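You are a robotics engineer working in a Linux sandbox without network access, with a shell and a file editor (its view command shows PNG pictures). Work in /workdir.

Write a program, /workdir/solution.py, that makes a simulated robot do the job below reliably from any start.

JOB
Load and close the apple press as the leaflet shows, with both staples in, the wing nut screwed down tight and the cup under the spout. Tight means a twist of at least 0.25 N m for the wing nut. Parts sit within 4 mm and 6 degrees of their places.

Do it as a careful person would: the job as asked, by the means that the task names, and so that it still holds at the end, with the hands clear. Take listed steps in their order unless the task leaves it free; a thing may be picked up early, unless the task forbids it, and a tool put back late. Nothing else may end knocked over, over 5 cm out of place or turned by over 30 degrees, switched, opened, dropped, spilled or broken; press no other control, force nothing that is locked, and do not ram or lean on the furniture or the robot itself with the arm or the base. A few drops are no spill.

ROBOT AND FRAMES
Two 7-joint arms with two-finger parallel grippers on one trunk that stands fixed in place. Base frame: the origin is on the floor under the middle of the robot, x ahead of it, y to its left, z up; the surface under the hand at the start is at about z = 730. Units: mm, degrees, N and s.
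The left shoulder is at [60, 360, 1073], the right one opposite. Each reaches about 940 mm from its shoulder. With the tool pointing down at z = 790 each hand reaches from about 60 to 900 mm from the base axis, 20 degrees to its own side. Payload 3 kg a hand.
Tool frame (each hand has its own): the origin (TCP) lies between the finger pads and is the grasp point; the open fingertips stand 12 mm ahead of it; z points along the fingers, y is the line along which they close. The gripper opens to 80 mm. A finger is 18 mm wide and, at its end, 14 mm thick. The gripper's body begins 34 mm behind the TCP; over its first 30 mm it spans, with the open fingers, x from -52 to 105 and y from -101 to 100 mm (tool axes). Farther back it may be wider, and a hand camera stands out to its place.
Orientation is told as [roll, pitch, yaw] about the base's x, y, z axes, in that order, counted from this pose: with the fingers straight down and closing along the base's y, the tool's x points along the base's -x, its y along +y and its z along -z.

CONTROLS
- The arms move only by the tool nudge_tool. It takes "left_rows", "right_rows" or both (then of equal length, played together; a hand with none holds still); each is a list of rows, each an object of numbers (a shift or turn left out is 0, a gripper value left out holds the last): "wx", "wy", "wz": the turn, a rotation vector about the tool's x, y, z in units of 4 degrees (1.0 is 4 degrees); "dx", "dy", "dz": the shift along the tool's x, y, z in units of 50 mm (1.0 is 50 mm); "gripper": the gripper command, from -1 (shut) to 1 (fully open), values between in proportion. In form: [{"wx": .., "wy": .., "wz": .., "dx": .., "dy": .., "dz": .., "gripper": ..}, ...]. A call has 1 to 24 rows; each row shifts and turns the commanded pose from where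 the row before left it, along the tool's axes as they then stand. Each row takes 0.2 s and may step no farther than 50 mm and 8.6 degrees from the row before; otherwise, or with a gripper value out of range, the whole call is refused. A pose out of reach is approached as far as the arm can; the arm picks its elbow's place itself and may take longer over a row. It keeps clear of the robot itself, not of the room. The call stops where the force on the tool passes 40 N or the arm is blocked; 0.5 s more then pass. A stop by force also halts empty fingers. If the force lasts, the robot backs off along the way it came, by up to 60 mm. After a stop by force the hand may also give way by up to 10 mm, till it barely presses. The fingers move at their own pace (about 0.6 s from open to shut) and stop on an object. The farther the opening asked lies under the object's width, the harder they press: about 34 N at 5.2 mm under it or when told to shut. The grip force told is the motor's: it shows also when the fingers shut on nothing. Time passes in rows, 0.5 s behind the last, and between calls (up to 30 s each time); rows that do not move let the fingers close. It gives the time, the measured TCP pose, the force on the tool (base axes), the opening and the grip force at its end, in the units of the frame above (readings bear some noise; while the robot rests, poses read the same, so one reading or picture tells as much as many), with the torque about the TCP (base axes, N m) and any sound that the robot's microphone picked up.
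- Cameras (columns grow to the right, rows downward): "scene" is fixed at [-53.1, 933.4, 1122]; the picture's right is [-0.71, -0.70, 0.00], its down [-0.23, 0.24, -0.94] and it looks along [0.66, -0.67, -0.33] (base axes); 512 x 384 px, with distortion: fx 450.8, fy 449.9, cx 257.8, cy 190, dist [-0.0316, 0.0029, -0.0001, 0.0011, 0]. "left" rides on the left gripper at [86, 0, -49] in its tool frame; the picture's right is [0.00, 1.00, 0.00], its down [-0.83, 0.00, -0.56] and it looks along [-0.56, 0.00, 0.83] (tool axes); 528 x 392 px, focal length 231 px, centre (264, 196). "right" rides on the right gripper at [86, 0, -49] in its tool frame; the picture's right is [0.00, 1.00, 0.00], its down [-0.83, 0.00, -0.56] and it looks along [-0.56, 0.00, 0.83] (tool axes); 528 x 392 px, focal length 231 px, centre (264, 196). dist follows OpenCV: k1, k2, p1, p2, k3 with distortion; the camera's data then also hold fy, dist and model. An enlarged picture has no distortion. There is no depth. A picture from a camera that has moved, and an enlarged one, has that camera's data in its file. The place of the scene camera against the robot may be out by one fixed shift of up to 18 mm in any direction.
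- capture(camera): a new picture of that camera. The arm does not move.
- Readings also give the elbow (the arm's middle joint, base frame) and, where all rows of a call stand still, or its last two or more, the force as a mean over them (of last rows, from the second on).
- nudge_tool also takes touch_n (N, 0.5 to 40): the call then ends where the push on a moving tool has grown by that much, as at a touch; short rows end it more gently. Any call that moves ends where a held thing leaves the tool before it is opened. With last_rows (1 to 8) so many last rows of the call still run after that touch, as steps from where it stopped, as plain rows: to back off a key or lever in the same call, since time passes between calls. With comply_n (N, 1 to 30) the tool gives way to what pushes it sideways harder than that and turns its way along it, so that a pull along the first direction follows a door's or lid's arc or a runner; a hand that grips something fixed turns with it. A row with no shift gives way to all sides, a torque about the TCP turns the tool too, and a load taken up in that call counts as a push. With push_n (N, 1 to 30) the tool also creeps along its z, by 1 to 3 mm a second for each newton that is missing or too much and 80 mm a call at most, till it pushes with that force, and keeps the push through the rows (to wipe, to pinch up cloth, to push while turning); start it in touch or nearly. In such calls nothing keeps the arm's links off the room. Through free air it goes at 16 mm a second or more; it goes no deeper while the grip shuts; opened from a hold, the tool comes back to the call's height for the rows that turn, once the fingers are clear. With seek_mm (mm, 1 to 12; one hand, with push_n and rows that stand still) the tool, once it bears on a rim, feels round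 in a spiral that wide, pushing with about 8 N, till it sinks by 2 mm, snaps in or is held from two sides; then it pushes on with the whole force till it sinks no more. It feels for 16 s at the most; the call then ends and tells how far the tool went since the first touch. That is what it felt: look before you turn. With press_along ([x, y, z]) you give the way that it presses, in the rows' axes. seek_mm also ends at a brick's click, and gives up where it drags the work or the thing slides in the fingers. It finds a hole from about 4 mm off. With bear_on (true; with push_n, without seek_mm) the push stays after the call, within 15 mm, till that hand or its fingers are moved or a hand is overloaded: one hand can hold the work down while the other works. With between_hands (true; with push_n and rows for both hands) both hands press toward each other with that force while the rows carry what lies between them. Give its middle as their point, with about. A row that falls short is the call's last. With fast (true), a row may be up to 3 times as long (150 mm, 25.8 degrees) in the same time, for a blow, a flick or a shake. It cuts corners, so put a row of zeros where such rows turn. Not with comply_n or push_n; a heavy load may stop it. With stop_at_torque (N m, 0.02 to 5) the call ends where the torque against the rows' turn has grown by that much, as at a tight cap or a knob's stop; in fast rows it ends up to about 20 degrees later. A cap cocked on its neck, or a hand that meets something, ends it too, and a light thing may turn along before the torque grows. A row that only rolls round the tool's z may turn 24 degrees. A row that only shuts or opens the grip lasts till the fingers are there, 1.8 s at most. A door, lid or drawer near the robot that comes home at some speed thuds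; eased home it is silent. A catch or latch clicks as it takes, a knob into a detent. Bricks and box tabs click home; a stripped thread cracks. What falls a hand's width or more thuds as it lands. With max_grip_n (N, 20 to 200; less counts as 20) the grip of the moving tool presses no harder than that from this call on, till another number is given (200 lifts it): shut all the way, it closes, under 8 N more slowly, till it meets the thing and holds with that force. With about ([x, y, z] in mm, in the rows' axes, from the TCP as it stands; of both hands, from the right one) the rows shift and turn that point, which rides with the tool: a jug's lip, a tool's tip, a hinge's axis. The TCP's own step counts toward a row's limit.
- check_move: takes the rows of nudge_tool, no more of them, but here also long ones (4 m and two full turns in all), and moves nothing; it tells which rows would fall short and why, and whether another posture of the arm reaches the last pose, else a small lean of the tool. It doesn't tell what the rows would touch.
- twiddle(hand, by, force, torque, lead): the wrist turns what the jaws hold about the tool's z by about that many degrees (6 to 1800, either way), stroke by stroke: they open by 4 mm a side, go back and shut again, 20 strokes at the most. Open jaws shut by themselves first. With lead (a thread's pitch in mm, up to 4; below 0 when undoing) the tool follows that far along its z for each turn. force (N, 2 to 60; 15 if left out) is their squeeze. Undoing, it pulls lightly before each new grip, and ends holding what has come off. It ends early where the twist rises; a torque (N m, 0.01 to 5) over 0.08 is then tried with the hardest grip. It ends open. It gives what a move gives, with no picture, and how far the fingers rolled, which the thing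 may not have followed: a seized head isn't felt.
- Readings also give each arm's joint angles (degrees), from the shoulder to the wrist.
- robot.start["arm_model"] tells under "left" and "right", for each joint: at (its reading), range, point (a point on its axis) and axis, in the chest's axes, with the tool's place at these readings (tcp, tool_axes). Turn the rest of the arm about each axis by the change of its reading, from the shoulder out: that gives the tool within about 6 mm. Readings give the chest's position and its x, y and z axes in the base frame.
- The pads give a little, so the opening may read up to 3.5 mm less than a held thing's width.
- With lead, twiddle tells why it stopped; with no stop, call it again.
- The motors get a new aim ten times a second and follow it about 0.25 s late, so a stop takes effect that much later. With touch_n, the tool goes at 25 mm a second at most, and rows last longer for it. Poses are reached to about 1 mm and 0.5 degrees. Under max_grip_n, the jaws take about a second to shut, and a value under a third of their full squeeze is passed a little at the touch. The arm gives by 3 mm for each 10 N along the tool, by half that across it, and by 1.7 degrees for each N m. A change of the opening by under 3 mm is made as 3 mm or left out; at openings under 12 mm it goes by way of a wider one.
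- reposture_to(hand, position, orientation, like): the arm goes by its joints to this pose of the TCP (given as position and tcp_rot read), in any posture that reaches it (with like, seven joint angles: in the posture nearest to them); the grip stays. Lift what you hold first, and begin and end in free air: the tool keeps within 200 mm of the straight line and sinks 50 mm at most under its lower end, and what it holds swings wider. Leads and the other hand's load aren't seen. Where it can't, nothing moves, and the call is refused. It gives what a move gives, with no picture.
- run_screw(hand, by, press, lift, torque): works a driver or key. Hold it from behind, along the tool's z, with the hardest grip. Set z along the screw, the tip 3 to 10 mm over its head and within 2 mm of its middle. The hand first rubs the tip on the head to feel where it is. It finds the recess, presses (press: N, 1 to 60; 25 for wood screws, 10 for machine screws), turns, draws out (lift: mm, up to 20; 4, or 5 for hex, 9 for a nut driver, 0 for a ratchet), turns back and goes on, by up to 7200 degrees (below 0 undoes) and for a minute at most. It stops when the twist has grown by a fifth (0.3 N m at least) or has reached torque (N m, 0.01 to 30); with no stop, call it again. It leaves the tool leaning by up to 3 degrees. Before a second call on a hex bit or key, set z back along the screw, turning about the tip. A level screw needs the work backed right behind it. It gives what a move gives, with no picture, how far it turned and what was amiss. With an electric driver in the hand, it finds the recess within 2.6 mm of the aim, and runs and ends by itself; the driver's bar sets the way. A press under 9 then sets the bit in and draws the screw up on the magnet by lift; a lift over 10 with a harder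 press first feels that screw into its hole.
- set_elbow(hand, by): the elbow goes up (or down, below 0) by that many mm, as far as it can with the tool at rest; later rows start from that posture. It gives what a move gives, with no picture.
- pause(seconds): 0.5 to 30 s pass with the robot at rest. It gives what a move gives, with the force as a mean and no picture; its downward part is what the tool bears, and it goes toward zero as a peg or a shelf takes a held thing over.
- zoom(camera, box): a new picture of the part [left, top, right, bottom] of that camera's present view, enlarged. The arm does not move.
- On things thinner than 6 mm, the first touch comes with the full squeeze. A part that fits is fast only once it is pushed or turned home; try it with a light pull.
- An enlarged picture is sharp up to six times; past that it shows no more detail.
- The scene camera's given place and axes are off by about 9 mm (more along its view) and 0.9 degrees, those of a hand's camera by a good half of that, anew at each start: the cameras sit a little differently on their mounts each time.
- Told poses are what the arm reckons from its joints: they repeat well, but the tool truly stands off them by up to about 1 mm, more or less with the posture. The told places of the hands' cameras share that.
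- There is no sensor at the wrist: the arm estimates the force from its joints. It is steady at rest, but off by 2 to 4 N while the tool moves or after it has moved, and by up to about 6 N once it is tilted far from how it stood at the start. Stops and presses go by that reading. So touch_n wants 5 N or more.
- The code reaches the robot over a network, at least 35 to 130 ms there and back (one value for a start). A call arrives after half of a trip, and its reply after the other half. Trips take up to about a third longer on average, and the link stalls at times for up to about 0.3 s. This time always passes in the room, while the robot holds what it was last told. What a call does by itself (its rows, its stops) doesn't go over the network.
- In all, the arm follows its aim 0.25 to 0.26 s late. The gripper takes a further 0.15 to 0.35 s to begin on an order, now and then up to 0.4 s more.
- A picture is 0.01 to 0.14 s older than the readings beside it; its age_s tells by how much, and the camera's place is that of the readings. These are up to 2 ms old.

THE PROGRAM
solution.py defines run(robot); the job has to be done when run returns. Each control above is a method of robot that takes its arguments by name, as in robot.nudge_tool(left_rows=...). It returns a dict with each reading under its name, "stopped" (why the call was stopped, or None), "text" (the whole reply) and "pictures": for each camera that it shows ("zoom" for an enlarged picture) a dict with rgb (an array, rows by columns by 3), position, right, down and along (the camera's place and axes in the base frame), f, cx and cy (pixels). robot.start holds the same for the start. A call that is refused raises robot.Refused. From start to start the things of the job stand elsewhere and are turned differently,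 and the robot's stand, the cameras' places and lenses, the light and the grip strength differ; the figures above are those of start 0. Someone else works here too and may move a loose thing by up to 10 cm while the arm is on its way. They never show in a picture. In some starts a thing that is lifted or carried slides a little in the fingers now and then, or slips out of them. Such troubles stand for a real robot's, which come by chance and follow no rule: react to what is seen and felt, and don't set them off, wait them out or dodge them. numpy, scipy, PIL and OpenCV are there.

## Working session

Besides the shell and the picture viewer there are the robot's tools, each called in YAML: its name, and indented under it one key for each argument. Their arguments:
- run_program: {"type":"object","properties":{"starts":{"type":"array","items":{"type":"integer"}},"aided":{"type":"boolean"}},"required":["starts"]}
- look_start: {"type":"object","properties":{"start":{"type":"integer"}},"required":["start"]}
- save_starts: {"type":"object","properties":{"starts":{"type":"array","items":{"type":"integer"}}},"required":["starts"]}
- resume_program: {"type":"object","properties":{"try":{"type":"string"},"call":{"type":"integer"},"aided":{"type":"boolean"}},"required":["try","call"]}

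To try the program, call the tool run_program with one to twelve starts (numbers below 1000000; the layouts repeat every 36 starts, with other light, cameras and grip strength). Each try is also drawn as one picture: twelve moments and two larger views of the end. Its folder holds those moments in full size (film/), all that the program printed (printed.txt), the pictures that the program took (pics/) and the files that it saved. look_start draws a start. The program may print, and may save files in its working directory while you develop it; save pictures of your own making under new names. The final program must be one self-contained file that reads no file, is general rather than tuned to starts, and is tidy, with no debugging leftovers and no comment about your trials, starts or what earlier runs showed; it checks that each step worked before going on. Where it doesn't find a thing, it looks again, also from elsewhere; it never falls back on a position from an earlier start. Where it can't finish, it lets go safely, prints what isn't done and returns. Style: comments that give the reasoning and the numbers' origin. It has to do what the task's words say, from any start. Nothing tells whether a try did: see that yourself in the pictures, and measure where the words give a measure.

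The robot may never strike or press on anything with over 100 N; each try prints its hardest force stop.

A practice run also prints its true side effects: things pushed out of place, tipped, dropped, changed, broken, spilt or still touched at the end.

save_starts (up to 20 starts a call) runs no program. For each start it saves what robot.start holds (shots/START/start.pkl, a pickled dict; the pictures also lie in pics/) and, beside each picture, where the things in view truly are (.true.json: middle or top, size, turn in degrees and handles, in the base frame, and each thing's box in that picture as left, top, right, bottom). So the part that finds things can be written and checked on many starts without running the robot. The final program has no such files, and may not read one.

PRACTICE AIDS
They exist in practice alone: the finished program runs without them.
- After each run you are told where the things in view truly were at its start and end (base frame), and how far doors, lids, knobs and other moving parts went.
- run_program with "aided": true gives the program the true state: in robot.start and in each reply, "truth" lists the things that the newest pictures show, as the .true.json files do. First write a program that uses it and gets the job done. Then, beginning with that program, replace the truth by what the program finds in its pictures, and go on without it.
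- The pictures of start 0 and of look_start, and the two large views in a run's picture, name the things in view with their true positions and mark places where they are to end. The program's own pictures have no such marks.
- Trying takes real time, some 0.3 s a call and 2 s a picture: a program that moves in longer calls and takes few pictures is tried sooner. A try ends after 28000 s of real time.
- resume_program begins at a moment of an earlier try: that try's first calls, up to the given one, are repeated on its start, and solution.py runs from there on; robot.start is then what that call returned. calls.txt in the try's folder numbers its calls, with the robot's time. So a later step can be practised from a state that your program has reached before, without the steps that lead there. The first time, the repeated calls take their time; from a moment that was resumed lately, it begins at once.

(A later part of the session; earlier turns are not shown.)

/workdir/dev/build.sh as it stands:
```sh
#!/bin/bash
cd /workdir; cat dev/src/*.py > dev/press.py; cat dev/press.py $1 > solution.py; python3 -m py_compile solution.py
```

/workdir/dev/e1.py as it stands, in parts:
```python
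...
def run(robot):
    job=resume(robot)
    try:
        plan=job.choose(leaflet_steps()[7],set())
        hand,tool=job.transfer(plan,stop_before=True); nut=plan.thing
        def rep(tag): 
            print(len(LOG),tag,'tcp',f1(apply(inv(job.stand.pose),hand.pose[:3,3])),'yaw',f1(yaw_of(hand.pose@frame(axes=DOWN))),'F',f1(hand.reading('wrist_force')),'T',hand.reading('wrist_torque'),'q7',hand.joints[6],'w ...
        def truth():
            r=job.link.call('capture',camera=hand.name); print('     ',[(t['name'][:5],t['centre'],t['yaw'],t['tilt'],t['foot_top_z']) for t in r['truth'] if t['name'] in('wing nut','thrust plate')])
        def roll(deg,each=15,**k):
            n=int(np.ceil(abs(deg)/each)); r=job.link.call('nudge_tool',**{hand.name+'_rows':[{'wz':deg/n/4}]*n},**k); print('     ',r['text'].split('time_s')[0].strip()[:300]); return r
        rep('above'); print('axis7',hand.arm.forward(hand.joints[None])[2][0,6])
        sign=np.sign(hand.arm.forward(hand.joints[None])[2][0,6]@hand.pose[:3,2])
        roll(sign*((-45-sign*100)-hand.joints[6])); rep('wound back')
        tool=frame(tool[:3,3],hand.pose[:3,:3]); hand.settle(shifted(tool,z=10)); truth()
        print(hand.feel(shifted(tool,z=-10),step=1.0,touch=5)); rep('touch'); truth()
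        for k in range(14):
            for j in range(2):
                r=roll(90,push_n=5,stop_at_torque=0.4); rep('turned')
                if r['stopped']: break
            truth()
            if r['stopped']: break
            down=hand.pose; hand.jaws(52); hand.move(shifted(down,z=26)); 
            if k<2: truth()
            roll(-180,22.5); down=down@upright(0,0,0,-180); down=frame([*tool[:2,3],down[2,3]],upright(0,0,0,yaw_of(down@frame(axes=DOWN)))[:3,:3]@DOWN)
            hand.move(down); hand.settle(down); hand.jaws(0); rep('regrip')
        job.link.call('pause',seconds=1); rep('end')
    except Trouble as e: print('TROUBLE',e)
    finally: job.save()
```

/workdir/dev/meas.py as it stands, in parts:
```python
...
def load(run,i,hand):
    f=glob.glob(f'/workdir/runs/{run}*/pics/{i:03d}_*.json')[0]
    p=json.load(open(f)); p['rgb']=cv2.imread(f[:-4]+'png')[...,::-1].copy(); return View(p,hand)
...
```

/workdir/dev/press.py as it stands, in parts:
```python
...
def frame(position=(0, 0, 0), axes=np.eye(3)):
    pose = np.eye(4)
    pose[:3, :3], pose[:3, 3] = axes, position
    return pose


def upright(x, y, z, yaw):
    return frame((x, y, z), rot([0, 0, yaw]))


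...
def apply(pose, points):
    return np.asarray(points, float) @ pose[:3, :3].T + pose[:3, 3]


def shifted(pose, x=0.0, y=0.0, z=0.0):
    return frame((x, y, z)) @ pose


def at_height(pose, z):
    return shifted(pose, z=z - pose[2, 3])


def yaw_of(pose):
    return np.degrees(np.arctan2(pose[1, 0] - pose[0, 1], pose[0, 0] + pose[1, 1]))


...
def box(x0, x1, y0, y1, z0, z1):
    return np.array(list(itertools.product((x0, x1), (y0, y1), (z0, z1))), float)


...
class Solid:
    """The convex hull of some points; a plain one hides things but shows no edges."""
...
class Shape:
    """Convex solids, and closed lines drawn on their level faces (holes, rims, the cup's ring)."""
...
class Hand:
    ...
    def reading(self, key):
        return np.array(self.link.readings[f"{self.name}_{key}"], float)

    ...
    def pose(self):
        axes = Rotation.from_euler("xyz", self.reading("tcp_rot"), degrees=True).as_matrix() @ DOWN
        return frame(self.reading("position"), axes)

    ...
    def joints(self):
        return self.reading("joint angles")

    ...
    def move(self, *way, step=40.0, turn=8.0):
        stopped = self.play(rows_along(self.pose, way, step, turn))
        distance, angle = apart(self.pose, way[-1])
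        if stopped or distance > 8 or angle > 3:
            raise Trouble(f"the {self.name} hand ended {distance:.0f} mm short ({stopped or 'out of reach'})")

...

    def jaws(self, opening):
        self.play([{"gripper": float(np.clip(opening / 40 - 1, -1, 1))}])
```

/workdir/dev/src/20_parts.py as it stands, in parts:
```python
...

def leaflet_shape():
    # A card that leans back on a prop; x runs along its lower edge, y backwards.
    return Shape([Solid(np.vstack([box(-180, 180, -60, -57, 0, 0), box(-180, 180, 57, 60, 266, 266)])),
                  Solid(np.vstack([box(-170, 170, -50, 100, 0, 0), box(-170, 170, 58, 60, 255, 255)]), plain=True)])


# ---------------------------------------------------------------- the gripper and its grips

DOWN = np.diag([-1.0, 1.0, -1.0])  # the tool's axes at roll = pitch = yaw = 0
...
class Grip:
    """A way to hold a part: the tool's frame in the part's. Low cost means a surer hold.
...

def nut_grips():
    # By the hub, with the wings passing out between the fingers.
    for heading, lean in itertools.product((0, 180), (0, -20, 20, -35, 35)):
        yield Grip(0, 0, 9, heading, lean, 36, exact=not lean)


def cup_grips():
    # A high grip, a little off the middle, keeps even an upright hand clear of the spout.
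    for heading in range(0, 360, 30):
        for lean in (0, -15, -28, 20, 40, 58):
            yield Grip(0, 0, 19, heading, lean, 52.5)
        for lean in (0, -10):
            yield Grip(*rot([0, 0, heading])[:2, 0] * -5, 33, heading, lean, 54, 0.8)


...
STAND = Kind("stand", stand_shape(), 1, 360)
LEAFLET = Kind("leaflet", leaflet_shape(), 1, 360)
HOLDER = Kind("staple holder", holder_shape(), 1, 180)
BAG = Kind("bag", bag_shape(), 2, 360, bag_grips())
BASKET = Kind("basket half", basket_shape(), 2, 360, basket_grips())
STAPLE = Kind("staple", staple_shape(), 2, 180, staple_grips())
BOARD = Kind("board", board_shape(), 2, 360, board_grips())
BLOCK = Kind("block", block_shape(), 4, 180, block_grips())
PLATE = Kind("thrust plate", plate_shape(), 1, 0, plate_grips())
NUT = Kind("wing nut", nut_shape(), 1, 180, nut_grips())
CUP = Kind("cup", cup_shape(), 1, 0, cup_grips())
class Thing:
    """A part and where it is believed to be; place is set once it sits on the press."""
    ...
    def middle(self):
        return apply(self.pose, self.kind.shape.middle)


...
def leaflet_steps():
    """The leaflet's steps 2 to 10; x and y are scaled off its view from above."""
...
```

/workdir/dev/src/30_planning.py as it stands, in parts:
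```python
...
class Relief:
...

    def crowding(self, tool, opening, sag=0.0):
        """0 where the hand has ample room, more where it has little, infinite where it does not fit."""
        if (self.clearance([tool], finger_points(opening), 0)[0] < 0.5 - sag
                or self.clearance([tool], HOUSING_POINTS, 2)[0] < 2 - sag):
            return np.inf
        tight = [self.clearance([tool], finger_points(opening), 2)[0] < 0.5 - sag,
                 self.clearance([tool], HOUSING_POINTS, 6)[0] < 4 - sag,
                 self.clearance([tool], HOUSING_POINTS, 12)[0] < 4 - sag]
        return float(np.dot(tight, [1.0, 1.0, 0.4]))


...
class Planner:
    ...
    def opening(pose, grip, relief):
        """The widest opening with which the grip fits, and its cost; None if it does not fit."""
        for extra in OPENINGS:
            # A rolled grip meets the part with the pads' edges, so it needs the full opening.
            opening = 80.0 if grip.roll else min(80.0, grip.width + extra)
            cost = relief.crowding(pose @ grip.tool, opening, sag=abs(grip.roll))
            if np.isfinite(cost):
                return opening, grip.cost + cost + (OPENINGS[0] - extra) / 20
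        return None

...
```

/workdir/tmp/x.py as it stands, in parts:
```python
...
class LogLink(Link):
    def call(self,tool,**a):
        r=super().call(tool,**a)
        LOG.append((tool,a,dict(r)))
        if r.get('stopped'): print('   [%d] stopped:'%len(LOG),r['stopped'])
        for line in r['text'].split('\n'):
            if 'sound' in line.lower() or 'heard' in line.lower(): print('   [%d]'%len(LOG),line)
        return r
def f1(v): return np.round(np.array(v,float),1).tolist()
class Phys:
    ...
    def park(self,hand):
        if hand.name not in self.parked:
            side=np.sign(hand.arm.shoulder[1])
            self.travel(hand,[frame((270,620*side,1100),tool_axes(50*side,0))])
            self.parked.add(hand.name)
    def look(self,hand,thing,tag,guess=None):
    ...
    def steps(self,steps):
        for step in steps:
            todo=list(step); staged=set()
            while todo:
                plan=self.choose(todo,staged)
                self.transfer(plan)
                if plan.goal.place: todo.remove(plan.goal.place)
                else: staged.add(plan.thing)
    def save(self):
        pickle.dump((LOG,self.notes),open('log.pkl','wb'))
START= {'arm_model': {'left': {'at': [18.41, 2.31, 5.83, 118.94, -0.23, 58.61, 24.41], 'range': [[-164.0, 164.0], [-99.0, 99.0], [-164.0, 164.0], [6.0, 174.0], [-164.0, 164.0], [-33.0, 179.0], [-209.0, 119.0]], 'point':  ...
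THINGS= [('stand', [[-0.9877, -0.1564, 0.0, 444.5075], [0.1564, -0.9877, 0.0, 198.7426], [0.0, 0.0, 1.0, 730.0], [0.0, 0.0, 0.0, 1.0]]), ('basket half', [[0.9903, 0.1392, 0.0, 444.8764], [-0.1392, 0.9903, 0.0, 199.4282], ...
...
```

```bash
cd /workdir; python3 - <<'E'
p='/workdir/dev/src/20_parts.py'
s=open(p).read()
old=s[s.index("def leaflet_shape"):s.index("# ---------------------------------------------------------------- the gripper")]
new='''def leaflet_shape():
    # An A3 card that leans back on a prop; x runs along its lower edge, y backwards.
    return Shape([Solid(np.vstack([box(-210, 210, -88, -86, 0, 0), box(-210, 210, 50, 52, 266, 266)])),
                  Solid(np.vstack([box(-200, 200, -80, 88, 0, 0), box(-200, 200, 51, 52, 255, 255)]), plain=True)])


'''
s=s.replace(old,new)
old=s[s.index("def nut_grips"):s.index("def cup_grips")]
new='''def nut_grips():
    # By the hub; the wings pass out between the fingers up to 40 degrees askew.
    for flip, askew, tip in itertools.product((0, 180), (0, 20, -20, 40, -40), (9, 18)):
        for lean, roll in ((0, 0), (-25, 0), (25, 0), (0, 15), (0, -15)):
            yield Grip(0, 0, tip, flip + askew, lean, 36, abs(askew) / 50 + (tip - 9) / 20, roll, exact=not lean)


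'''
s=s.replace(old,new)
open(p,'w').write(s)
p='/workdir/dev/src/30_planning.py'
s=open(p).read()
s=s.replace("def crowding(self, tool, opening, sag=0.0):","def crowding(self, tool, opening):").replace(" - sag","").replace(", opening, sag=abs(grip.roll))",", opening)")
open(p,'w').write(s)
E
sed -i 's/^        plan=job.choose(leaflet_steps()\[7\],set())/        h=job.hands["right"]; plan=job.choose(leaflet_steps()[7],set())\n        if not plan.goal.place: job.transfer(plan); plan=job.choose(leaflet_steps()[7],{plan.thing})/' dev/e1.py
cat dev/phys.py tmp/state.py dev/e1.py > tmp/x.py; dev/build.sh tmp/x.py
```

```text
(no output)
```

resume_program:
  try: "012_start3"
  call: 397
  aided: true

```text
start 3: the program ran to its end; ended at 714 s after 151 calls; force stops 0; side effects: ap nut is still touched; picture: runs/014_start3/film.png
truly, at the start (base frame, mm): press stand middle [405.0, 205.0, 854.0], turned 171.0 degrees; basket half middle [409.0, 539.0, 774.0], turned -81.0 degrees; pomace bag middle [876.0, 292.0, 767.0], turned -150.0 degrees; press board middle [643.0, -98.0, 744.0], turned -99.0 degrees; basket staple middle [677.0, 644.0, 764.0], turned -96.0 degrees; press block middle [385.0, -64.0, 741.0], turned 169.0 degrees; press block middle [671.0, -249.0, 741.0], turned 137.0 degrees; basket half middle [594.0, 468.0, 774.0], turned -115.0 degrees; pomace bag middle [792.0, 487.0, 767.0], turned 94.0 degrees; press board middle [764.0, -52.0, 744.0], turned -88.0 degrees; basket staple middle [615.0, 651.0, 764.0], turned -96.0 degrees; press block middle [625.0, 99.0, 741.0], turned -175.0 degrees; press block middle [385.0, -220.0, 741.0], turned 164.0 degrees; thrust plate middle [551.0, -292.0, 740.0], turned 153.0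 degrees; juice cup middle [590.0, 786.0, 752.0], turned 38.0 degrees; wing nut middle [769.0, -270.0, 745.0], turned -82.0 degrees
truly, at the end (base frame, mm): press stand middle [405.0, 205.0, 854.0], turned 171.0 degrees; basket half middle [452.0, 242.0, 850.0], turned -9.0 degrees; pomace bag middle [438.0, 158.0, 847.0], turned 171.0 degrees; press board middle [440.0, 161.0, 898.0], turned 171.0 degrees; basket staple middle [539.0, 183.0, 880.0], turned 169.0 degrees; press block middle [484.0, 193.0, 907.0], turned 172.0 degrees; press block middle [440.0, 169.0, 929.0], turned 81.0 degrees; basket half middle [438.0, 155.0, 850.0], turned 171.0 degrees; pomace bag middle [451.0, 240.0, 847.0], turned -8.0 degrees; press board middle [450.0, 236.0, 898.0], turned -9.0 degrees; basket staple middle [351.0, 212.0, 880.0], turned 170.0 degrees; press block middle [406.0, 204.0, 907.0], turned 172.0 degrees; press block middle [450.0, 229.0, 929.0], turned -99.0 degrees; thrust plate middle [444.0, 198.0, 950.0], turned 141.0 degrees; juice cup middle [590.0, 786.0, 752.0], turned 38.0 degrees; wing nut middle [444.0, 199.0, 975.0], turned 166.0 degrees
199.0, 980.0], -17.0, 0, [965.0, 995.0])]
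      
103 regrip tcp [0.5, -0.6, 266.4] yaw -158.6 F [-0.2, 1.9, -0.2] T [0.27 0.05 0.  ] q7 -133.6 w 35.5
      
104 turned tcp [0.3, -0.3, 265.9] yaw 111.4 F [2.0, 3.7, 6.0] T [0.17 0.16 0.06] q7 -48.6 w 35.5
      
105 turned tcp [0.3, -0.3, 265.4] yaw 21.7 F [1.0, 3.5, 3.5] T [ 0.18 -0.02  0.14] q7 36.9 w 35.5
      [('thrus', [444.0, 198.0, 950.0], 141.0, 0, [940.0, 960.0]), ('wing ', [444.0, 199.0, 979.0], 164.0, 0, [964.0, 994.0])]
      
114 regrip tcp [0.6, -0.4, 265.2] yaw -158.6 F [0.5, 0.7, 0.2] T [ 0.04 -0.09  0.07] q7 -133.7 w 35.5
      
115 turned tcp [0.4, -0.8, 264.6] yaw 111.2 F [1.3, -2.0, 6.9] T [ 0.19  0.12 -0.14] q7 -48.4 w 35.5
      
116 turned tcp [0.0, -0.7, 264.1] yaw 21.3 F [2.9, -0.1, 4.4] T [0.23 0.02 0.01] q7 37.3 w 35.5
      [('thrus', [444.0, 198.0, 950.0], 141.0, 0, [940.0, 960.0]), ('wing ', [444.0, 199.0, 978.0], -16.0, 0, [963.0, 993.0])]
      
125 regrip tcp [0.2, -0.7, 264.0] yaw -158.7 F [2.0, 3.9, 0.0] T [ 0.02 -0.07  0.04] q7 -133.3 w 35.5
      
126 turned tcp [0.3, -0.5, 263.6] yaw 111.5 F [1.3, 1.3, 7.9] T [ 0.2   0.09 -0.15] q7 -48.6 w 35.5
      
127 turned tcp [0.4, -0.6, 263.1] yaw 21.5 F [0.1, 0.5, 5.3] T [ 0.4   0.01 -0.03] q7 37.1 w 35.5
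      [('thrus', [444.0, 198.0, 950.0], 141.0, 0, [940.0, 960.0]), ('wing ', [444.0, 199.0, 977.0], 164.0, 0, [962.0, 992.0])]
      
136 regrip tcp [0.7, -0.4, 262.4] yaw -158.8 F [0.8, -0.4, 0.9] T [-0.06 -0.17  0.08] q7 -133.4 w 35.4
      
137 turned tcp [0.6, -0.9, 261.9] yaw 111.0 F [1.6, 1.6, 7.0] T [0.02 0.3  0.02] q7 -48.1 w 35.4
      
138 turned tcp [0.0, -0.7, 261.2] yaw 21.0 F [1.4, 2.2, 4.1] T [ 0.33 -0.18  0.12] q7 37.4 w 35.4
      [('thrus', [444.0, 198.0, 950.0], 141.0, 0, [940.0, 960.0]), ('wing ', [444.0, 199.0, 976.0], -15.0, 0, [961.0, 991.0])]
      
147 regrip tcp [0.9, -0.0, 260.9] yaw -158.8 F [0.2, 3.1, -0.3] T [ 0.37  0.13 -0.15] q7 -133.5 w 35.4
      
148 turned tcp [0.8, -1.0, 260.7] yaw 111.2 F [-1.1, 0.1, 5.6] T [ 0.28 -0.19 -0.18] q7 -48.4 w 35.4
   [149] stopped: stopped in row 6 (right hand): the torque grew by the amount asked; the commanded pose is now the measured one
      
149 turned tcp [0.0, -0.7, 260.0] yaw 21.4 F [0.5, -0.3, 0.9] T [ 0.12 -0.02  0.19] q7 37.3 w 35.4
      [('thrus', [444.0, 198.0, 950.0], 141.0, 0, [940.0, 960.0]), ('wing ', [444.0, 199.0, 975.0], 166.0, 0, [960.0, 990.0])]
151 end tcp [0.0, -0.7, 260.0] yaw 21.4 F [1.5, -0.1, 0.5] T [0.19 0.05 0.26] q7 37.3 w 35.4
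```

```bash
cd /workdir; grep -v "^ *$" runs/014_start3/printed.txt | cut -c1-170 | head -52; python3 - <<'E'
import pickle,numpy as np
LOG,notes=pickle.load(open('runs/014_start3/log.pkl','rb'))
for i in (147,148,150): print(LOG[i][2]['text'][-420:]); print('--')
print([t for t in LOG[149][2]['truth'] if t['name']=='wing nut'])
E
python3 - <<'E'
import cv2,glob,numpy as np
fs=sorted(glob.glob('/workdir/runs/014_start3/pics/*_right.png'))
fs=[fs[i] for i in (-22,-20,-18,-17,-14,-1)]
print(fs)
ims=[cv2.imread(f) for f in fs]
cv2.imwrite('/workdir/tmp/a.png',np.vstack([np.hstack(ims[:3]),np.hstack(ims[3:])]))
E
```

```text
0 == wing nut right lean 0 cost 1.9 place [444.5, 198.7, 976.0] grip [0.0, 0.0, 30.0]
    joints [13.8, 47.6, -8.2, 85.4, 8.1, 47.5, 44.9] planned [6.9, 47.3, 0.4, 85.3, -0.4, 47.4, 49.5] reach True
    6 hover dev [0.0, 0.0, 0.0] yaw -0.0 tilt 0 z [730.0, 760.0] F [1.2, -0.1, 0.3] w 61.9 t 539.3
    11 around dev [0.0, 0.0, 0.0] yaw 0.0 tilt 0 z [730.0, 760.0] F [0.8, 1.0, 0.3] w 61.9 t 544.3
    width 35.7 expected 36 force 24.4
    14 lifted dev [0.3, 0.2, -0.3] yaw -0.0 tilt 0 z [770.0, 800.0] F [1.0, 0.3, -4.0] w 35.7 t 547.6
    17 outside dev [0.2, 0.3, -0.3] yaw 0.0 tilt 0 z [987.0, 1017.0] F [1.2, 0.0, -1.9] w 35.7 t 555.5
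    22 above dev [-0.4, -0.4, -1.0] yaw -0.0 tilt 0 z [985.0, 1016.0] F [1.7, 0.2, -2.3] w 35.7 t 558.6
22 above tcp [0.2, -0.2, 285.8] yaw -29.3 F [1.7, 0.2, -2.3] T [ 0.29  0.13 -0.05] q7 86.0 w 35.7
axis7 [-0.00156286 -0.00128395 -0.99999795]
23 wound back tcp [0.0, 0.0, 286.0] yaw -158.3 F [0.7, -0.3, -3.4] T [ 0.2  -0.04 -0.12] q7 -133.7 w 35.7
      [('thrus', [444.0, 198.0, 950.0], 141.0, 0, [940.0, 960.0]), ('wing ', [445.0, 198.0, 1001.0], 162.0, 1, [985.0, 1016.0])]
   [25] stopped: stopped in row 16 (right hand): the force on the tool changed by as much as was asked; the commanded pose now lies on the row's line, as far along as the
True
25 touch tcp [0.7, -0.6, 272.7] yaw -158.0 F [1.1, 0.7, -1.7] T [ 0.13 -0.03  0.12] q7 -133.7 w 35.5
      [('thrus', [444.0, 198.0, 950.0], 141.0, 0, [940.0, 960.0]), ('wing ', [444.0, 199.0, 987.0], 163.0, 0, [972.0, 1002.0])]
27 turned tcp [0.6, -1.1, 272.2] yaw 111.8 F [1.2, 3.3, 2.1] T [0.13 0.07 0.08] q7 -48.3 w 35.5
28 turned tcp [0.0, -0.7, 271.7] yaw 21.8 F [0.3, 2.2, 1.5] T [0.51 0.04 0.  ] q7 37.3 w 35.5
      [('thrus', [444.0, 198.0, 950.0], 141.0, 0, [940.0, 960.0]), ('wing ', [444.0, 199.0, 986.0], -17.0, 0, [971.0, 1001.0])]
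      [('thrus', [444.0, 198.0, 950.0], 141.0, 0, [940.0, 960.0]), ('wing ', [444.0, 199.0, 986.0], -17.0, 0, [971.0, 1001.0])]
37 regrip tcp [0.6, -0.2, 271.4] yaw -158.3 F [-0.1, 1.0, -0.7] T [ 0.25 -0.17 -0.1 ] q7 -133.5 w 35.5
38 turned tcp [0.7, -0.9, 271.0] yaw 111.5 F [1.7, 1.3, 5.0] T [-0.05  0.1  -0.04] q7 -48.1 w 35.5
39 turned tcp [0.1, -0.6, 270.5] yaw 21.4 F [2.1, 2.9, 4.0] T [ 0.58 -0.08  0.05] q7 37.6 w 35.5
      [('thrus', [444.0, 198.0, 950.0], 141.0, 0, [940.0, 960.0]), ('wing ', [444.0, 199.0, 985.0], 163.0, 0, [970.0, 1000.0])]
      [('thrus', [444.0, 198.0, 950.0], 141.0, 0, [940.0, 960.0]), ('wing ', [444.0, 199.0, 985.0], 163.0, 0, [970.0, 1000.0])]
49 regrip tcp [0.0, -0.8, 270.8] yaw -158.4 F [1.2, 3.3, -0.1] T [ 0.15 -0.21 -0.04] q7 -133.5 w 35.5
50 turned tcp [0.1, -0.4, 270.1] yaw 111.6 F [-1.3, -0.9, 6.0] T [ 0.12 -0.1  -0.17] q7 -48.4 w 35.5
51 turned tcp [0.5, -0.5, 269.6] yaw 21.5 F [-2.9, -1.6, 4.8] T [ 0.23 -0.1   0.  ] q7 37.3 w 35.5
      [('thrus', [444.0, 198.0, 950.0], 141.0, 0, [940.0, 960.0]), ('wing ', [444.0, 199.0, 984.0], -17.0, 0, [969.0, 999.0])]
60 regrip tcp [-0.0, -0.5, 269.5] yaw -158.4 F [1.3, 0.6, 0.3] T [0.02 0.12 0.07] q7 -133.5 w 35.5
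61 turned tcp [0.2, -0.2, 268.8] yaw 111.4 F [-0.2, -1.0, 5.0] T [ 0.12  0.11 -0.02] q7 -48.4 w 35.5
62 turned tcp [0.4, -0.3, 268.3] yaw 21.6 F [-0.8, -1.5, 6.0] T [ 0.08  0.02 -0.03] q7 37.3 w 35.5
      [('thrus', [444.0, 198.0, 950.0], 141.0, 0, [940.0, 960.0]), ('wing ', [444.0, 199.0, 983.0], 163.0, 0, [968.0, 998.0])]
71 regrip tcp [0.1, -0.5, 268.3] yaw -158.5 F [1.7, 4.3, 0.4] T [-0.06  0.03 -0.01] q7 -133.6 w 35.5
72 turned tcp [0.1, -0.2, 267.8] yaw 111.5 F [-0.7, -0.4, 5.4] T [ 0.17 -0.08 -0.11] q7 -48.6 w 35.5
73 turned tcp [0.5, -0.5, 267.1] yaw 21.6 F [-2.0, -1.7, 4.1] T [ 0.12 -0.01 -0.01] q7 37.1 w 35.5
      [('thrus', [444.0, 198.0, 950.0], 141.0, 0, [940.0, 960.0]), ('wing ', [444.0, 199.0, 982.0], -17.0, 0, [967.0, 997.0])]
82 regrip tcp [0.3, -0.4, 267.5] yaw -158.4 F [0.9, -1.8, 3.3] T [ 0.26  0.02 -0.13] q7 -133.7 w 35.5
83 turned tcp [0.3, -0.3, 267.0] yaw 111.5 F [1.6, 0.0, 5.0] T [ 0.    0.14 -0.07] q7 -48.7 w 35.5
84 turned tcp [0.3, -0.5, 266.5] yaw 21.4 F [1.0, -0.6, 4.9] T [ 0.1   0.05 -0.03] q7 37.3 w 35.5
      [('thrus', [444.0, 198.0, 950.0], 141.0, 0, [940.0, 960.0]), ('wing ', [444.0, 199.0, 981.0], 163.0, 0, [966.0, 996.0])]
93 regrip tcp [0.4, -0.7, 267.1] yaw -158.5 F [0.6, -0.5, -0.3] T [ 0.32  0.02 -0.18] q7 -133.7 w 35.5
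94 turned tcp [0.3, -0.5, 266.8] yaw 111.2 F [0.1, -1.6, 5.0] T [ 0.1  -0.13 -0.07] q7 -48.4 w 35.5
95 turned tcp [0.3, -0.5, 266.3] yaw 21.4 F [-1.6, -2.5, 5.8] T [ 0.17 -0.04  0.  ] q7 37.1 w 35.5
      [('thrus', [444.0, 198.0, 950.0], 141.0, 0, [940.0, 960.0]), ('wing ', [444.0, 199.0, 980.0], -17.0, 0, [965.0, 995.0])]
103 regrip tcp [0.5, -0.6, 266.4] yaw -158.6 F [-0.2, 1.9, -0.2] T [0.27 0.05 0.  ] q7 -133.6 w 35.5
104 turned tcp [0.3, -0.3, 265.9] yaw 111.4 F [2.0, 3.7, 6.0] T [0.17 0.16 0.06] q7 -48.6 w 35.5
105 turned tcp [0.3, -0.3, 265.4] yaw 21.7 F [1.0, 3.5, 3.5] T [ 0.18 -0.02  0.14] q7 36.9 w 35.5
      [('thrus', [444.0, 198.0, 950.0], 141.0, 0, [940.0, 960.0]), ('wing ', [444.0, 199.0, 979.0], 164.0, 0, [964.0, 994.0])]
114 regrip tcp [0.6, -0.4, 265.2] yaw -158.6 F [0.5, 0.7, 0.2] T [ 0.04 -0.09  0.07] q7 -133.7 w 35.5
115 turned tcp [0.4, -0.8, 264.6] yaw 111.2 F [1.3, -2.0, 6.9] T [ 0.19  0.12 -0.14] q7 -48.4 w 35.5
116 turned tcp [0.0, -0.7, 264.1] yaw 21.3 F [2.9, -0.1, 4.4] T [0.23 0.02 0.01] q7 37.3 w 35.5
ot: [-0.3, -0.4, 111.2]
right_wrist_force: [-1.1, 0.1, 5.6]
right_wrist_torque: [0.28, -0.19, -0.18]
right_grip_width: 35.4
right_grip_force: 24.3
right_joint angles: [36.1, 28.6, 23.2, 93.2, -12.3, 60.3, -48.4]
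right_elbow: [217.1, -204.8, 1314.0]
right joints allow a turn about the tool's z of: [180.0, -180.0]
chest position: [-0.3, 0.0, 1073.0]
chest axes: [[1.0, 0.0, 0.0002], [0.0, 1.0, 0.0], [-0.0002, 0.0, 1.0]]
--

right_grip_width: 35.4
right_grip_force: 24.2
right_joint angles: [47.5, 27.2, 9.5, 93.2, -5.4, 59.8, 37.3]
right_elbow: [196.0, -190.8, 1316.9]
right joints allow a turn about the tool's z of: [90.0, -270.0]
chest position: [-0.1, 0.0, 1073.0]
chest axes: [[1.0, 0.0, 0.0], [0.0, 1.0, 0.0], [0.0, 0.0, 1.0]]
stopped in row 6 (right hand): the torque grew by the amount asked; the commanded pose is now the measured one
--
sition: [444.6, 199.4, 990.0]
right_tcp_rot: [-0.1, -0.4, 21.4]
right_wrist_force: [1.5, -0.1, 0.5]
right_mean force: [1.01, -0.36, 0.7]
right_wrist_torque: [0.19, 0.05, 0.26]
right_grip_width: 35.4
right_grip_force: 23.8
right_joint angles: [47.5, 27.2, 9.6, 93.2, -5.4, 59.8, 37.3]
right_elbow: [196.0, -190.8, 1316.9]
chest position: [-0.1, 0.0, 1073.0]
chest axes: [[1.0, 0.0, 0.0], [0.0, 1.0, 0.0], [0.0, 0.0, 1.0]]
--
[{'name': 'wing nut', 'centre': [444.0, 199.0, 975.0], 'size': [116.0, 36.0, 30.0], 'yaw': 166.0, 'tilt': 0, 'foot_top_z': [960.0, 990.0]}]Traceback (most recent call last):
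  File "<stdin>", line 3, in <module>
IndexError: list index out of range
```

View /workdir/tmp/a.png

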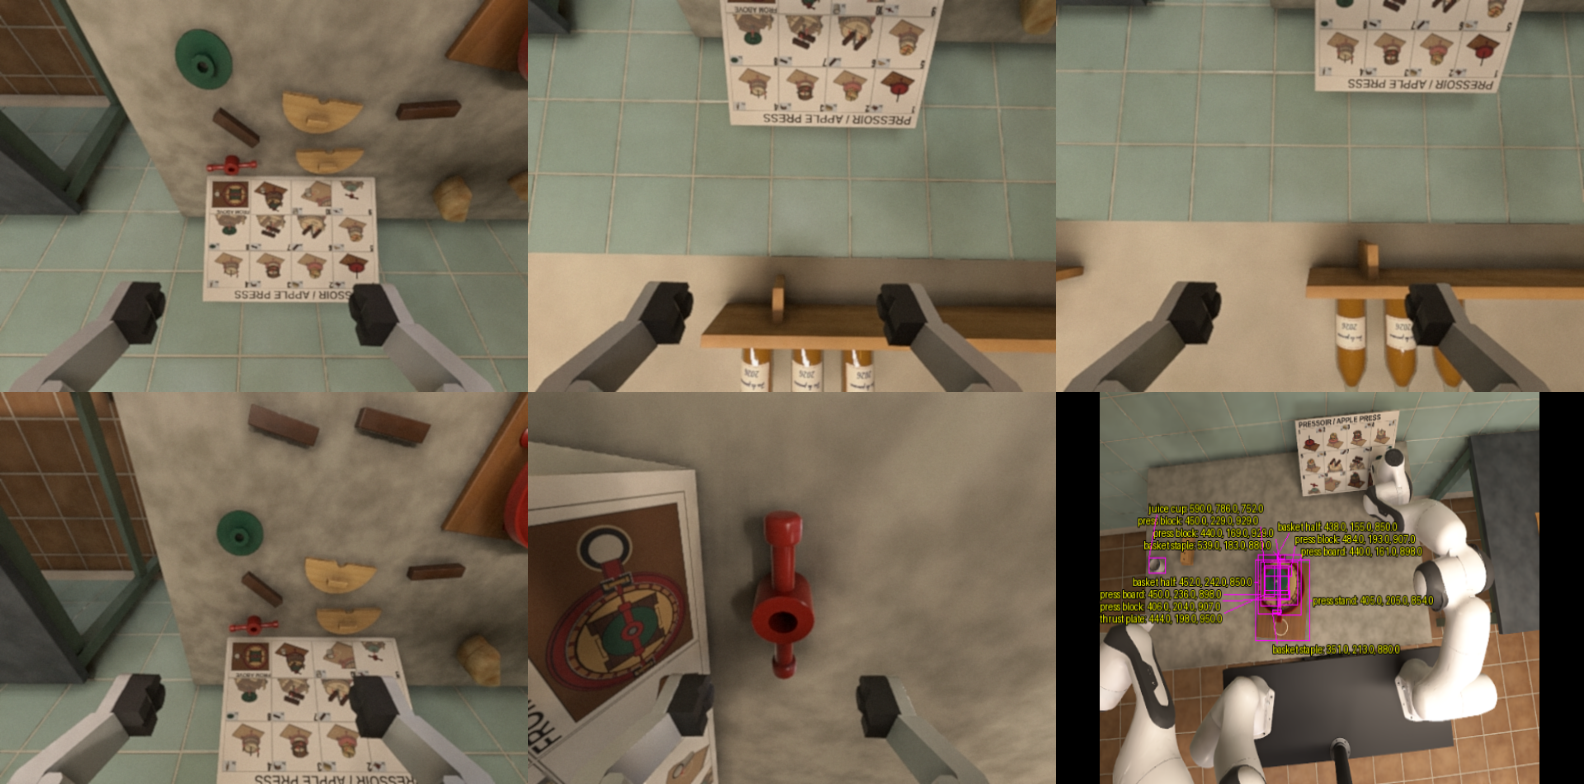

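```bash
cd /workdir; cat > dev/e1.py <<'E'
def resume(robot):
    for k,v in START.items(): robot.start.setdefault(k,v)
    robot.start['truth']=[]
    job=Phys(robot); kinds={k.name:k for k in (STAND,LEAFLET,HOLDER,BAG,BASKET,STAPLE,BOARD,BLOCK,PLATE,NUT,CUP)}
    job.things=[Thing(kinds[n],np.array(p)) for n,p in THINGS]
    job.stand=[t for t in job.things if t.kind is STAND][0]; job.known=[t.middle()[:2] for t in job.things]
    for t in job.things:
        if t.kind is PLATE: t.pose=job.stand.pose@upright(0,0,210,0)
        if t.kind is NUT: t.pose=upright(444.5,198.7,960,166)
    return job
def run(robot):
    job=resume(robot); hand=job.hands['right']
    try:
        def rep(tag): 
            print(len(LOG),tag,'tcp',f1(apply(inv(job.stand.pose),hand.pose[:3,3])),'yaw',f1(yaw_of(hand.pose@frame(axes=DOWN))),'F',f1(hand.reading('wrist_force')),'T',hand.reading('wrist_torque'),'q7',hand.joints[6],'w',hand.width,end=' ')
        def truth():
            r=job.link.call('capture',camera=hand.name); print([(t['name'][:5],t['yaw'],t['foot_top_z'][0]) for t in r['truth'] if t['name'] in('wing nut','thrust plate')])
        def roll(deg,each=15,**k):
            n=int(np.ceil(abs(deg)/each)); return job.link.call('nudge_tool',**{hand.name+'_rows':[{'wz':deg/n/4}]*n},**k)
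        roll(-2); rep('back'); truth()
        for k in range(14):
            roll(2,1); rep('turn'); truth()
        roll(-3,1); rep('back'); truth()
        hand.jaws(56); hand.move(shifted(hand.pose,z=50)); rep('up'); truth()
        for t in job.things:
            if t.kind is NUT: t.pose=at_height(job.look(hand,t,'nut'),960)
        job.steps(leaflet_steps()[8:])
        for h in job.hands.values(): job.park(h)
    except Trouble as e: print('TROUBLE',e)
    finally: job.save()
E
cat dev/phys.py tmp/state.py dev/e1.py > tmp/x.py; dev/build.sh tmp/x.py; tail -2 runs/014_start3/calls.txt
```

```text
547 712.4 s capture
548 714.0 s pause
```

resume_program:
  try: "014_start3"
  call: 548
  aided: true

```text
start 3: the program ran to its end; ended at 817 s after 85 calls; force stops 0; side effects: ap cup is still touched; picture: runs/015_start3/film.png
truly, at the start (base frame, mm): press stand middle [405.0, 205.0, 854.0], turned 171.0 degrees; basket half middle [409.0, 539.0, 774.0], turned -81.0 degrees; pomace bag middle [876.0, 292.0, 767.0], turned -150.0 degrees; press board middle [643.0, -98.0, 744.0], turned -99.0 degrees; basket staple middle [677.0, 644.0, 764.0], turned -96.0 degrees; press block middle [385.0, -64.0, 741.0], turned 169.0 degrees; press block middle [671.0, -249.0, 741.0], turned 137.0 degrees; basket half middle [594.0, 468.0, 774.0], turned -115.0 degrees; pomace bag middle [792.0, 487.0, 767.0], turned 94.0 degrees; press board middle [764.0, -52.0, 744.0], turned -88.0 degrees; basket staple middle [615.0, 651.0, 764.0], turned -96.0 degrees; press block middle [625.0, 99.0, 741.0], turned -175.0 degrees; press block middle [385.0, -220.0, 741.0], turned 164.0 degrees; thrust plate middle [551.0, -292.0, 740.0],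 turned 153.0 degrees; juice cup middle [590.0, 786.0, 752.0], turned 38.0 degrees; wing nut middle [769.0, -270.0, 745.0], turned -82.0 degrees
truly, at the end (base frame, mm): press stand middle [405.0, 205.0, 854.0], turned 171.0 degrees; basket half middle [452.0, 242.0, 850.0], turned -9.0 degrees; press board middle [440.0, 161.0, 898.0], turned 171.0 degrees; basket staple middle [539.0, 183.0, 880.0], turned 169.0 degrees; press block middle [484.0, 193.0, 907.0], turned 171.0 degrees; press block middle [440.0, 169.0, 929.0], turned 81.0 degrees; basket half middle [438.0, 155.0, 850.0], turned 171.0 degrees; pomace bag middle [451.0, 240.0, 847.0], turned -8.0 degrees; press board middle [450.0, 236.0, 898.0], turned -9.0 degrees; press block middle [406.0, 204.0, 907.0], turned 172.0 degrees; press block middle [450.0, 229.0, 929.0], turned -99.0 degrees; thrust plate middle [444.0, 198.0, 950.0], turned 141.0 degrees; juice cup middle [347.0, 137.0, 993.0], turned 39.0 degrees; wing nut middle [444.0, 199.0, 975.0], turned 148.0 degrees
 [1.1, -0.3, 0.4] T [0.21 0.09 0.23] q7 59.9 w 35.0 [('thrus', 141.0, 940.0), ('wing ', 145.0, 960.0)]
29 turn tcp [0.3, -0.3, 260.2] yaw -4.4 F [0.4, -0.8, 0.7] T [ 0.2  -0.05  0.18] q7 62.1 w 34.7 [('thrus', 141.0, 940.0), ('wing ', 145.0, 960.0)]
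31 back tcp [0.3, -0.3, 260.3] yaw -1.8 F [0.8, 0.0, -0.4] T [ 0.15 -0.07 -0.08] q7 59.6 w 34.7 [('thrus', 141.0, 940.0), ('wing ', 148.0, 960.0)]
34 up tcp [-0.5, -0.2, 309.9] yaw -1.8 F [0.4, 0.5, 0.6] T [ 0.18 -0.07  0.01] q7 59.3 w 55.7 [('thrus', 141.0, 940.0), ('wing ', 148.0, 960.0)]
    36 nut dev [0.6, -0.2, 0.0] yaw -18.0 tilt 0 z [960.0, 990.0] F [0.4, 0.5, 0.6] w 55.7 t 732.8
36 == cup left lean 0 cost 4.4 table [602.0, -166.0, 730.0] grip [0.0, 0.0, 31.0]
    joints [-39.2, 41.4, 0.5, 96.0, -0.7, 42.7, -180.2] planned [-36.5, 41.6, -2.6, 95.8, 2.5, 42.6, -182.3] reach True
    44 hover dev [0.0, 0.0, 0.0] yaw -0.0 tilt 0 z [730.0, 774.0] F [0.1, 0.3, -0.1] w 78.7 t 752.1
    50 around dev [0.0, 0.0, 0.0] yaw -0.0 tilt 0 z [730.0, 774.0] F [1.2, 1.2, 0.6] w 78.7 t 757.6
    width 49.9 expected 52.5 force 24.0
    53 lifted dev [0.5, -0.1, 0.6] yaw 0.0 tilt 0 z [770.0, 814.0] F [2.3, -0.6, -2.2] w 49.9 t 760.7
    56 outside dev [0.6, 0.2, -0.1] yaw 0.0 tilt 0 z [751.0, 796.0] F [1.5, 0.6, 0.4] w 49.9 t 770.9
    59 above dev [0.0, 0.0, 0.0] yaw 0.0 tilt 0 z [750.0, 794.0] F [1.6, -1.3, -0.3] w 49.9 t 772.5
   [61] stopped: stopped in row 10 (left hand): the force on the tool changed by as much as was asked; the commanded pose now lies on the row's line, as far along as the tool got
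    touched True dz [0.2, -0.5, -0.0]
    62 down dev [0.0, -1.0, 0.0] yaw 0.0 tilt 0 z [730.0, 774.0] F [0.5, 0.1, 1.4] w 49.9 t 776.5
    64 open dev [0.0, -1.0, 0.0] yaw 0.0 tilt 0 z [730.0, 774.0] F [0.6, 0.1, 1.2] w 59.8 t 777.6
    66 left dev [0.0, -1.0, 0.0] yaw 0.0 tilt 0 z [730.0, 774.0] F [0.7, -0.4, 0.8] w 59.8 t 779.1
66 == cup right lean 58 cost 2.4 place [299.5, 221.7, 745.0] grip [0.0, 0.0, 33.0]
    joints [34.1, 45.5, -0.6, 94.4, -44.8, 84.0, -32.8] planned [35.0, 45.5, -1.6, 94.4, -44.3, 83.6, -33.2] reach False
    74 hover dev [0.0, 0.0, 0.0] yaw 0.0 tilt 0 z [730.0, 774.0] F [1.6, -1.4, 1.2] w 78.7 t 800.8
    80 around dev [0.0, 0.0, 0.0] yaw 0.0 tilt 0 z [730.0, 774.0] F [2.4, 0.0, -0.3] w 78.7 t 806.6
    width 53.0 expected 52.5 force 23.7
    83 lifted dev [0.2, 0.3, -0.3] yaw 0.0 tilt 0 z [769.0, 814.0] F [2.0, -0.2, -1.1] w 53.0 t 809.7
TROUBLE the right hand ended 251 mm short (out of reach)
```

```bash
cd /workdir; head -18 runs/015_start3/printed.txt | cut -c1-170; python3 - <<'E'
import pickle,numpy as np
LOG,notes=pickle.load(open('runs/015_start3/log.pkl','rb'))
for t,a,r in LOG:
    if t=='check_move': print(r['text'])
print(LOG[-1][2]['text']); print(LOG[-2][2]['text'][300:])
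E
```

```text
1 back tcp [0.0, -0.7, 260.2] yaw 23.3 F [0.7, -0.3, 0.0] T [ 0.21 -0.12  0.2 ] q7 35.6 w 35.4 [('thrus', 141.0, 940.0), ('wing ', 168.0, 960.0)]
3 turn tcp [-0.0, -0.6, 260.2] yaw 21.5 F [0.7, -0.4, 0.2] T [ 0.01 -0.16  0.12] q7 37.3 w 35.4 [('thrus', 141.0, 940.0), ('wing ', 166.0, 960.0)]
5 turn tcp [-0.0, -0.6, 260.2] yaw 19.6 F [0.9, 0.1, -0.8] T [ 0.22 -0.05  0.11] q7 39.0 w 35.4 [('thrus', 141.0, 940.0), ('wing ', 165.0, 960.0)]
7 turn tcp [-0.0, -0.6, 260.2] yaw 17.6 F [1.1, 0.9, 0.3] T [ 0.02 -0.14  0.13] q7 40.9 w 35.4 [('thrus', 141.0, 940.0), ('wing ', 163.0, 960.0)]
9 turn tcp [-0.1, -0.6, 260.2] yaw 15.7 F [0.3, -0.5, 0.3] T [ 0.02 -0.27  0.1 ] q7 42.8 w 35.4 [('thrus', 141.0, 940.0), ('wing ', 161.0, 960.0)]
11 turn tcp [-0.1, -0.6, 260.2] yaw 13.6 F [1.6, 0.1, 0.0] T [0.25 0.01 0.18] q7 44.7 w 35.4 [('thrus', 141.0, 940.0), ('wing ', 159.0, 960.0)]
13 turn tcp [-0.1, -0.6, 260.2] yaw 11.8 F [1.3, -0.1, 0.6] T [-0.01 -0.12  0.14] q7 46.5 w 35.4 [('thrus', 141.0, 940.0), ('wing ', 157.0, 960.0)]
15 turn tcp [-0.1, -0.5, 260.2] yaw 9.5 F [1.2, -0.4, 0.7] T [ 0.22 -0.06  0.12] q7 48.6 w 35.4 [('thrus', 141.0, 940.0), ('wing ', 155.0, 960.0)]
17 turn tcp [-0.1, -0.5, 260.1] yaw 7.8 F [1.0, 1.3, -0.1] T [ 0.16 -0.07  0.16] q7 50.3 w 35.4 [('thrus', 141.0, 940.0), ('wing ', 153.0, 960.0)]
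19 turn tcp [-0.1, -0.5, 260.1] yaw 5.7 F [0.6, 0.7, -0.3] T [ 0.26 -0.15  0.18] q7 52.2 w 35.4 [('thrus', 141.0, 940.0), ('wing ', 151.0, 960.0)]
21 turn tcp [-0.1, -0.5, 260.1] yaw 3.7 F [1.3, 0.0, 1.5] T [-0.02  0.01  0.13] q7 54.2 w 35.4 [('thrus', 141.0, 940.0), ('wing ', 149.0, 960.0)]
23 turn tcp [-0.1, -0.5, 260.1] yaw 1.7 F [0.8, -0.5, 0.4] T [ 0.1  -0.09  0.2 ] q7 56.1 w 35.4 [('thrus', 141.0, 940.0), ('wing ', 147.0, 960.0)]
25 turn tcp [-0.1, -0.5, 260.1] yaw -0.3 F [1.3, -0.4, -0.7] T [ 0.32 -0.04  0.31] q7 58.0 w 35.2 [('thrus', 141.0, 940.0), ('wing ', 145.0, 960.0)]
27 turn tcp [0.1, -0.4, 260.2] yaw -2.4 F [1.1, -0.3, 0.4] T [0.21 0.09 0.23] q7 59.9 w 35.0 [('thrus', 141.0, 940.0), ('wing ', 145.0, 960.0)]
29 turn tcp [0.3, -0.3, 260.2] yaw -4.4 F [0.4, -0.8, 0.7] T [ 0.2  -0.05  0.18] q7 62.1 w 34.7 [('thrus', 141.0, 940.0), ('wing ', 145.0, 960.0)]
31 back tcp [0.3, -0.3, 260.3] yaw -1.8 F [0.8, 0.0, -0.4] T [ 0.15 -0.07 -0.08] q7 59.6 w 34.7 [('thrus', 141.0, 940.0), ('wing ', 148.0, 960.0)]
34 up tcp [-0.5, -0.2, 309.9] yaw -1.8 F [0.4, 0.5, 0.6] T [ 0.18 -0.07  0.01] q7 59.3 w 55.7 [('thrus', 141.0, 940.0), ('wing ', 148.0, 960.0)]
    36 nut dev [0.6, -0.2, 0.0] yaw -18.0 tilt 0 z [960.0, 990.0] F [0.4, 0.5, 0.6] w 55.7 t 732.8
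every row is in reach
right hand would fall short: row 13, 14, 15, 16, 17, 18 (row 13: the arm would meet the other arm; short by 46.0 mm and 5.0 degrees; no clear posture reaches the last pose from here; it does with the tool turned by [2.0, 12.0, -9.0] degrees about the base axes)
time_s: 817.0
left_position: [269.5, 620.4, 1098.3]
left_tcp_rot: [0.0, 0.1, 50.0]
left_wrist_force: [2.1, -0.3, -0.3]
left_wrist_torque: [0.06, 0.2, -0.05]
left_grip_width: 59.8
left_grip_force: 0.1
left_joint angles: [-45.2, -40.5, -5.2, 151.5, -3.6, 69.0, 2.1]
left_elbow: [-45.9, 264.3, 1366.7]
right_position: [347.1, 136.4, 1003.7]
right_tcp_rot: [0.4, 58.1, 129.4]
right_wrist_force: [2.4, -1.9, 0.6]
right_wrist_torque: [0.31, -0.01, -0.04]
right_grip_width: 53.0
right_grip_force: 23.6
right_joint angles: [38.4, 38.1, 47.6, 92.8, -62.2, 112.4, -33.4]
right_elbow: [208.9, -164.2, 1287.0]
right hand out of reach, approached as far as the arm can: row 2 (row 2: the arm would meet the other arm; short by 11.0 mm and 1.0 degrees)
right joints allow a turn about the tool's z of: [0.0, -180.0]
chest position: [0.0, 0.0, 1073.0]
chest axes: [[1.0, 0.0, -0.0001], [0.0, 1.0, 0.0], [0.0001, 0.0, 1.0]]
right_position: [367.4, 111.6, 1004.4]
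right_tcp_rot: [-0.1, 58.0, 125.7]
right_wrist_force: [3.1, -1.3, 0.8]
right_wrist_torque: [0.28, 0.11, -0.09]
right_grip_width: 53.0
right_grip_force: 24.2
right_joint angles: [58.1, 27.8, 17.0, 97.0, -48.9, 100.8, -38.7]
right_elbow: [153.9, -163.1, 1316.1]
right joints allow a turn about the tool's z of: [160.0, -170.0]
chest position: [0.0, -0.2, 1073.0]
chest axes: [[1.0, 0.0, -0.0001], [0.0, 1.0, 0.0002], [0.0001, -0.0002, 1.0]]
```

View /workdir/runs/015_start3/film.png

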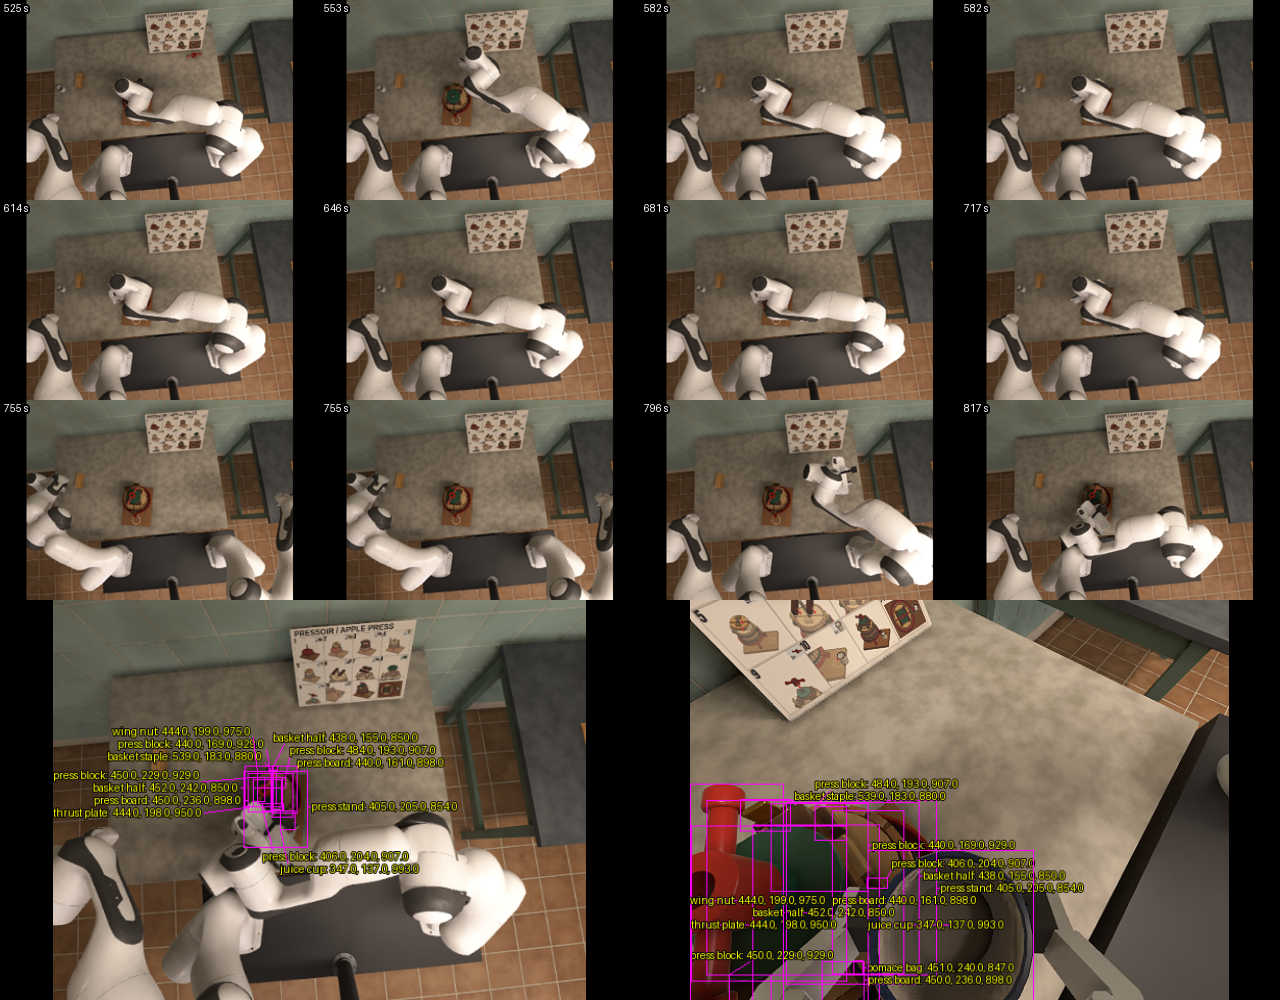

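```bash
cd /workdir; python3 - <<'E'
s=open('dev/e1.py').read()
i=s.index("        roll(-2); rep('back')"); j=s.index("    except Trouble")
s=s[:i]+'''        hand.jaws(50); hand.move(shifted(hand.pose,z=-8)); hand.jaws(0); rep('deep'); truth()
        roll(18,3); rep('turn'); truth()
        print(roll(100,3,stop_at_torque=0.6)['text'][-200:]); rep('stop'); truth()
        for k in range(24):
            roll(1,0.5); rep('turn'); truth()
            if abs(hand.reading('wrist_torque')[2])>3: break
        hand.jaws(56); rep('open'); truth(); hand.move(shifted(hand.pose,z=50)); rep('up'); truth()
'''+s[j:]
s=s.replace("n=int(np.ceil(abs(deg)/each));","n=min(24,int(np.ceil(abs(deg)/each)));")
open('dev/e1.py','w').write(s)
E
cat dev/phys.py tmp/state.py dev/e1.py > tmp/x.py; dev/build.sh tmp/x.py
```

```text
(no output)
```

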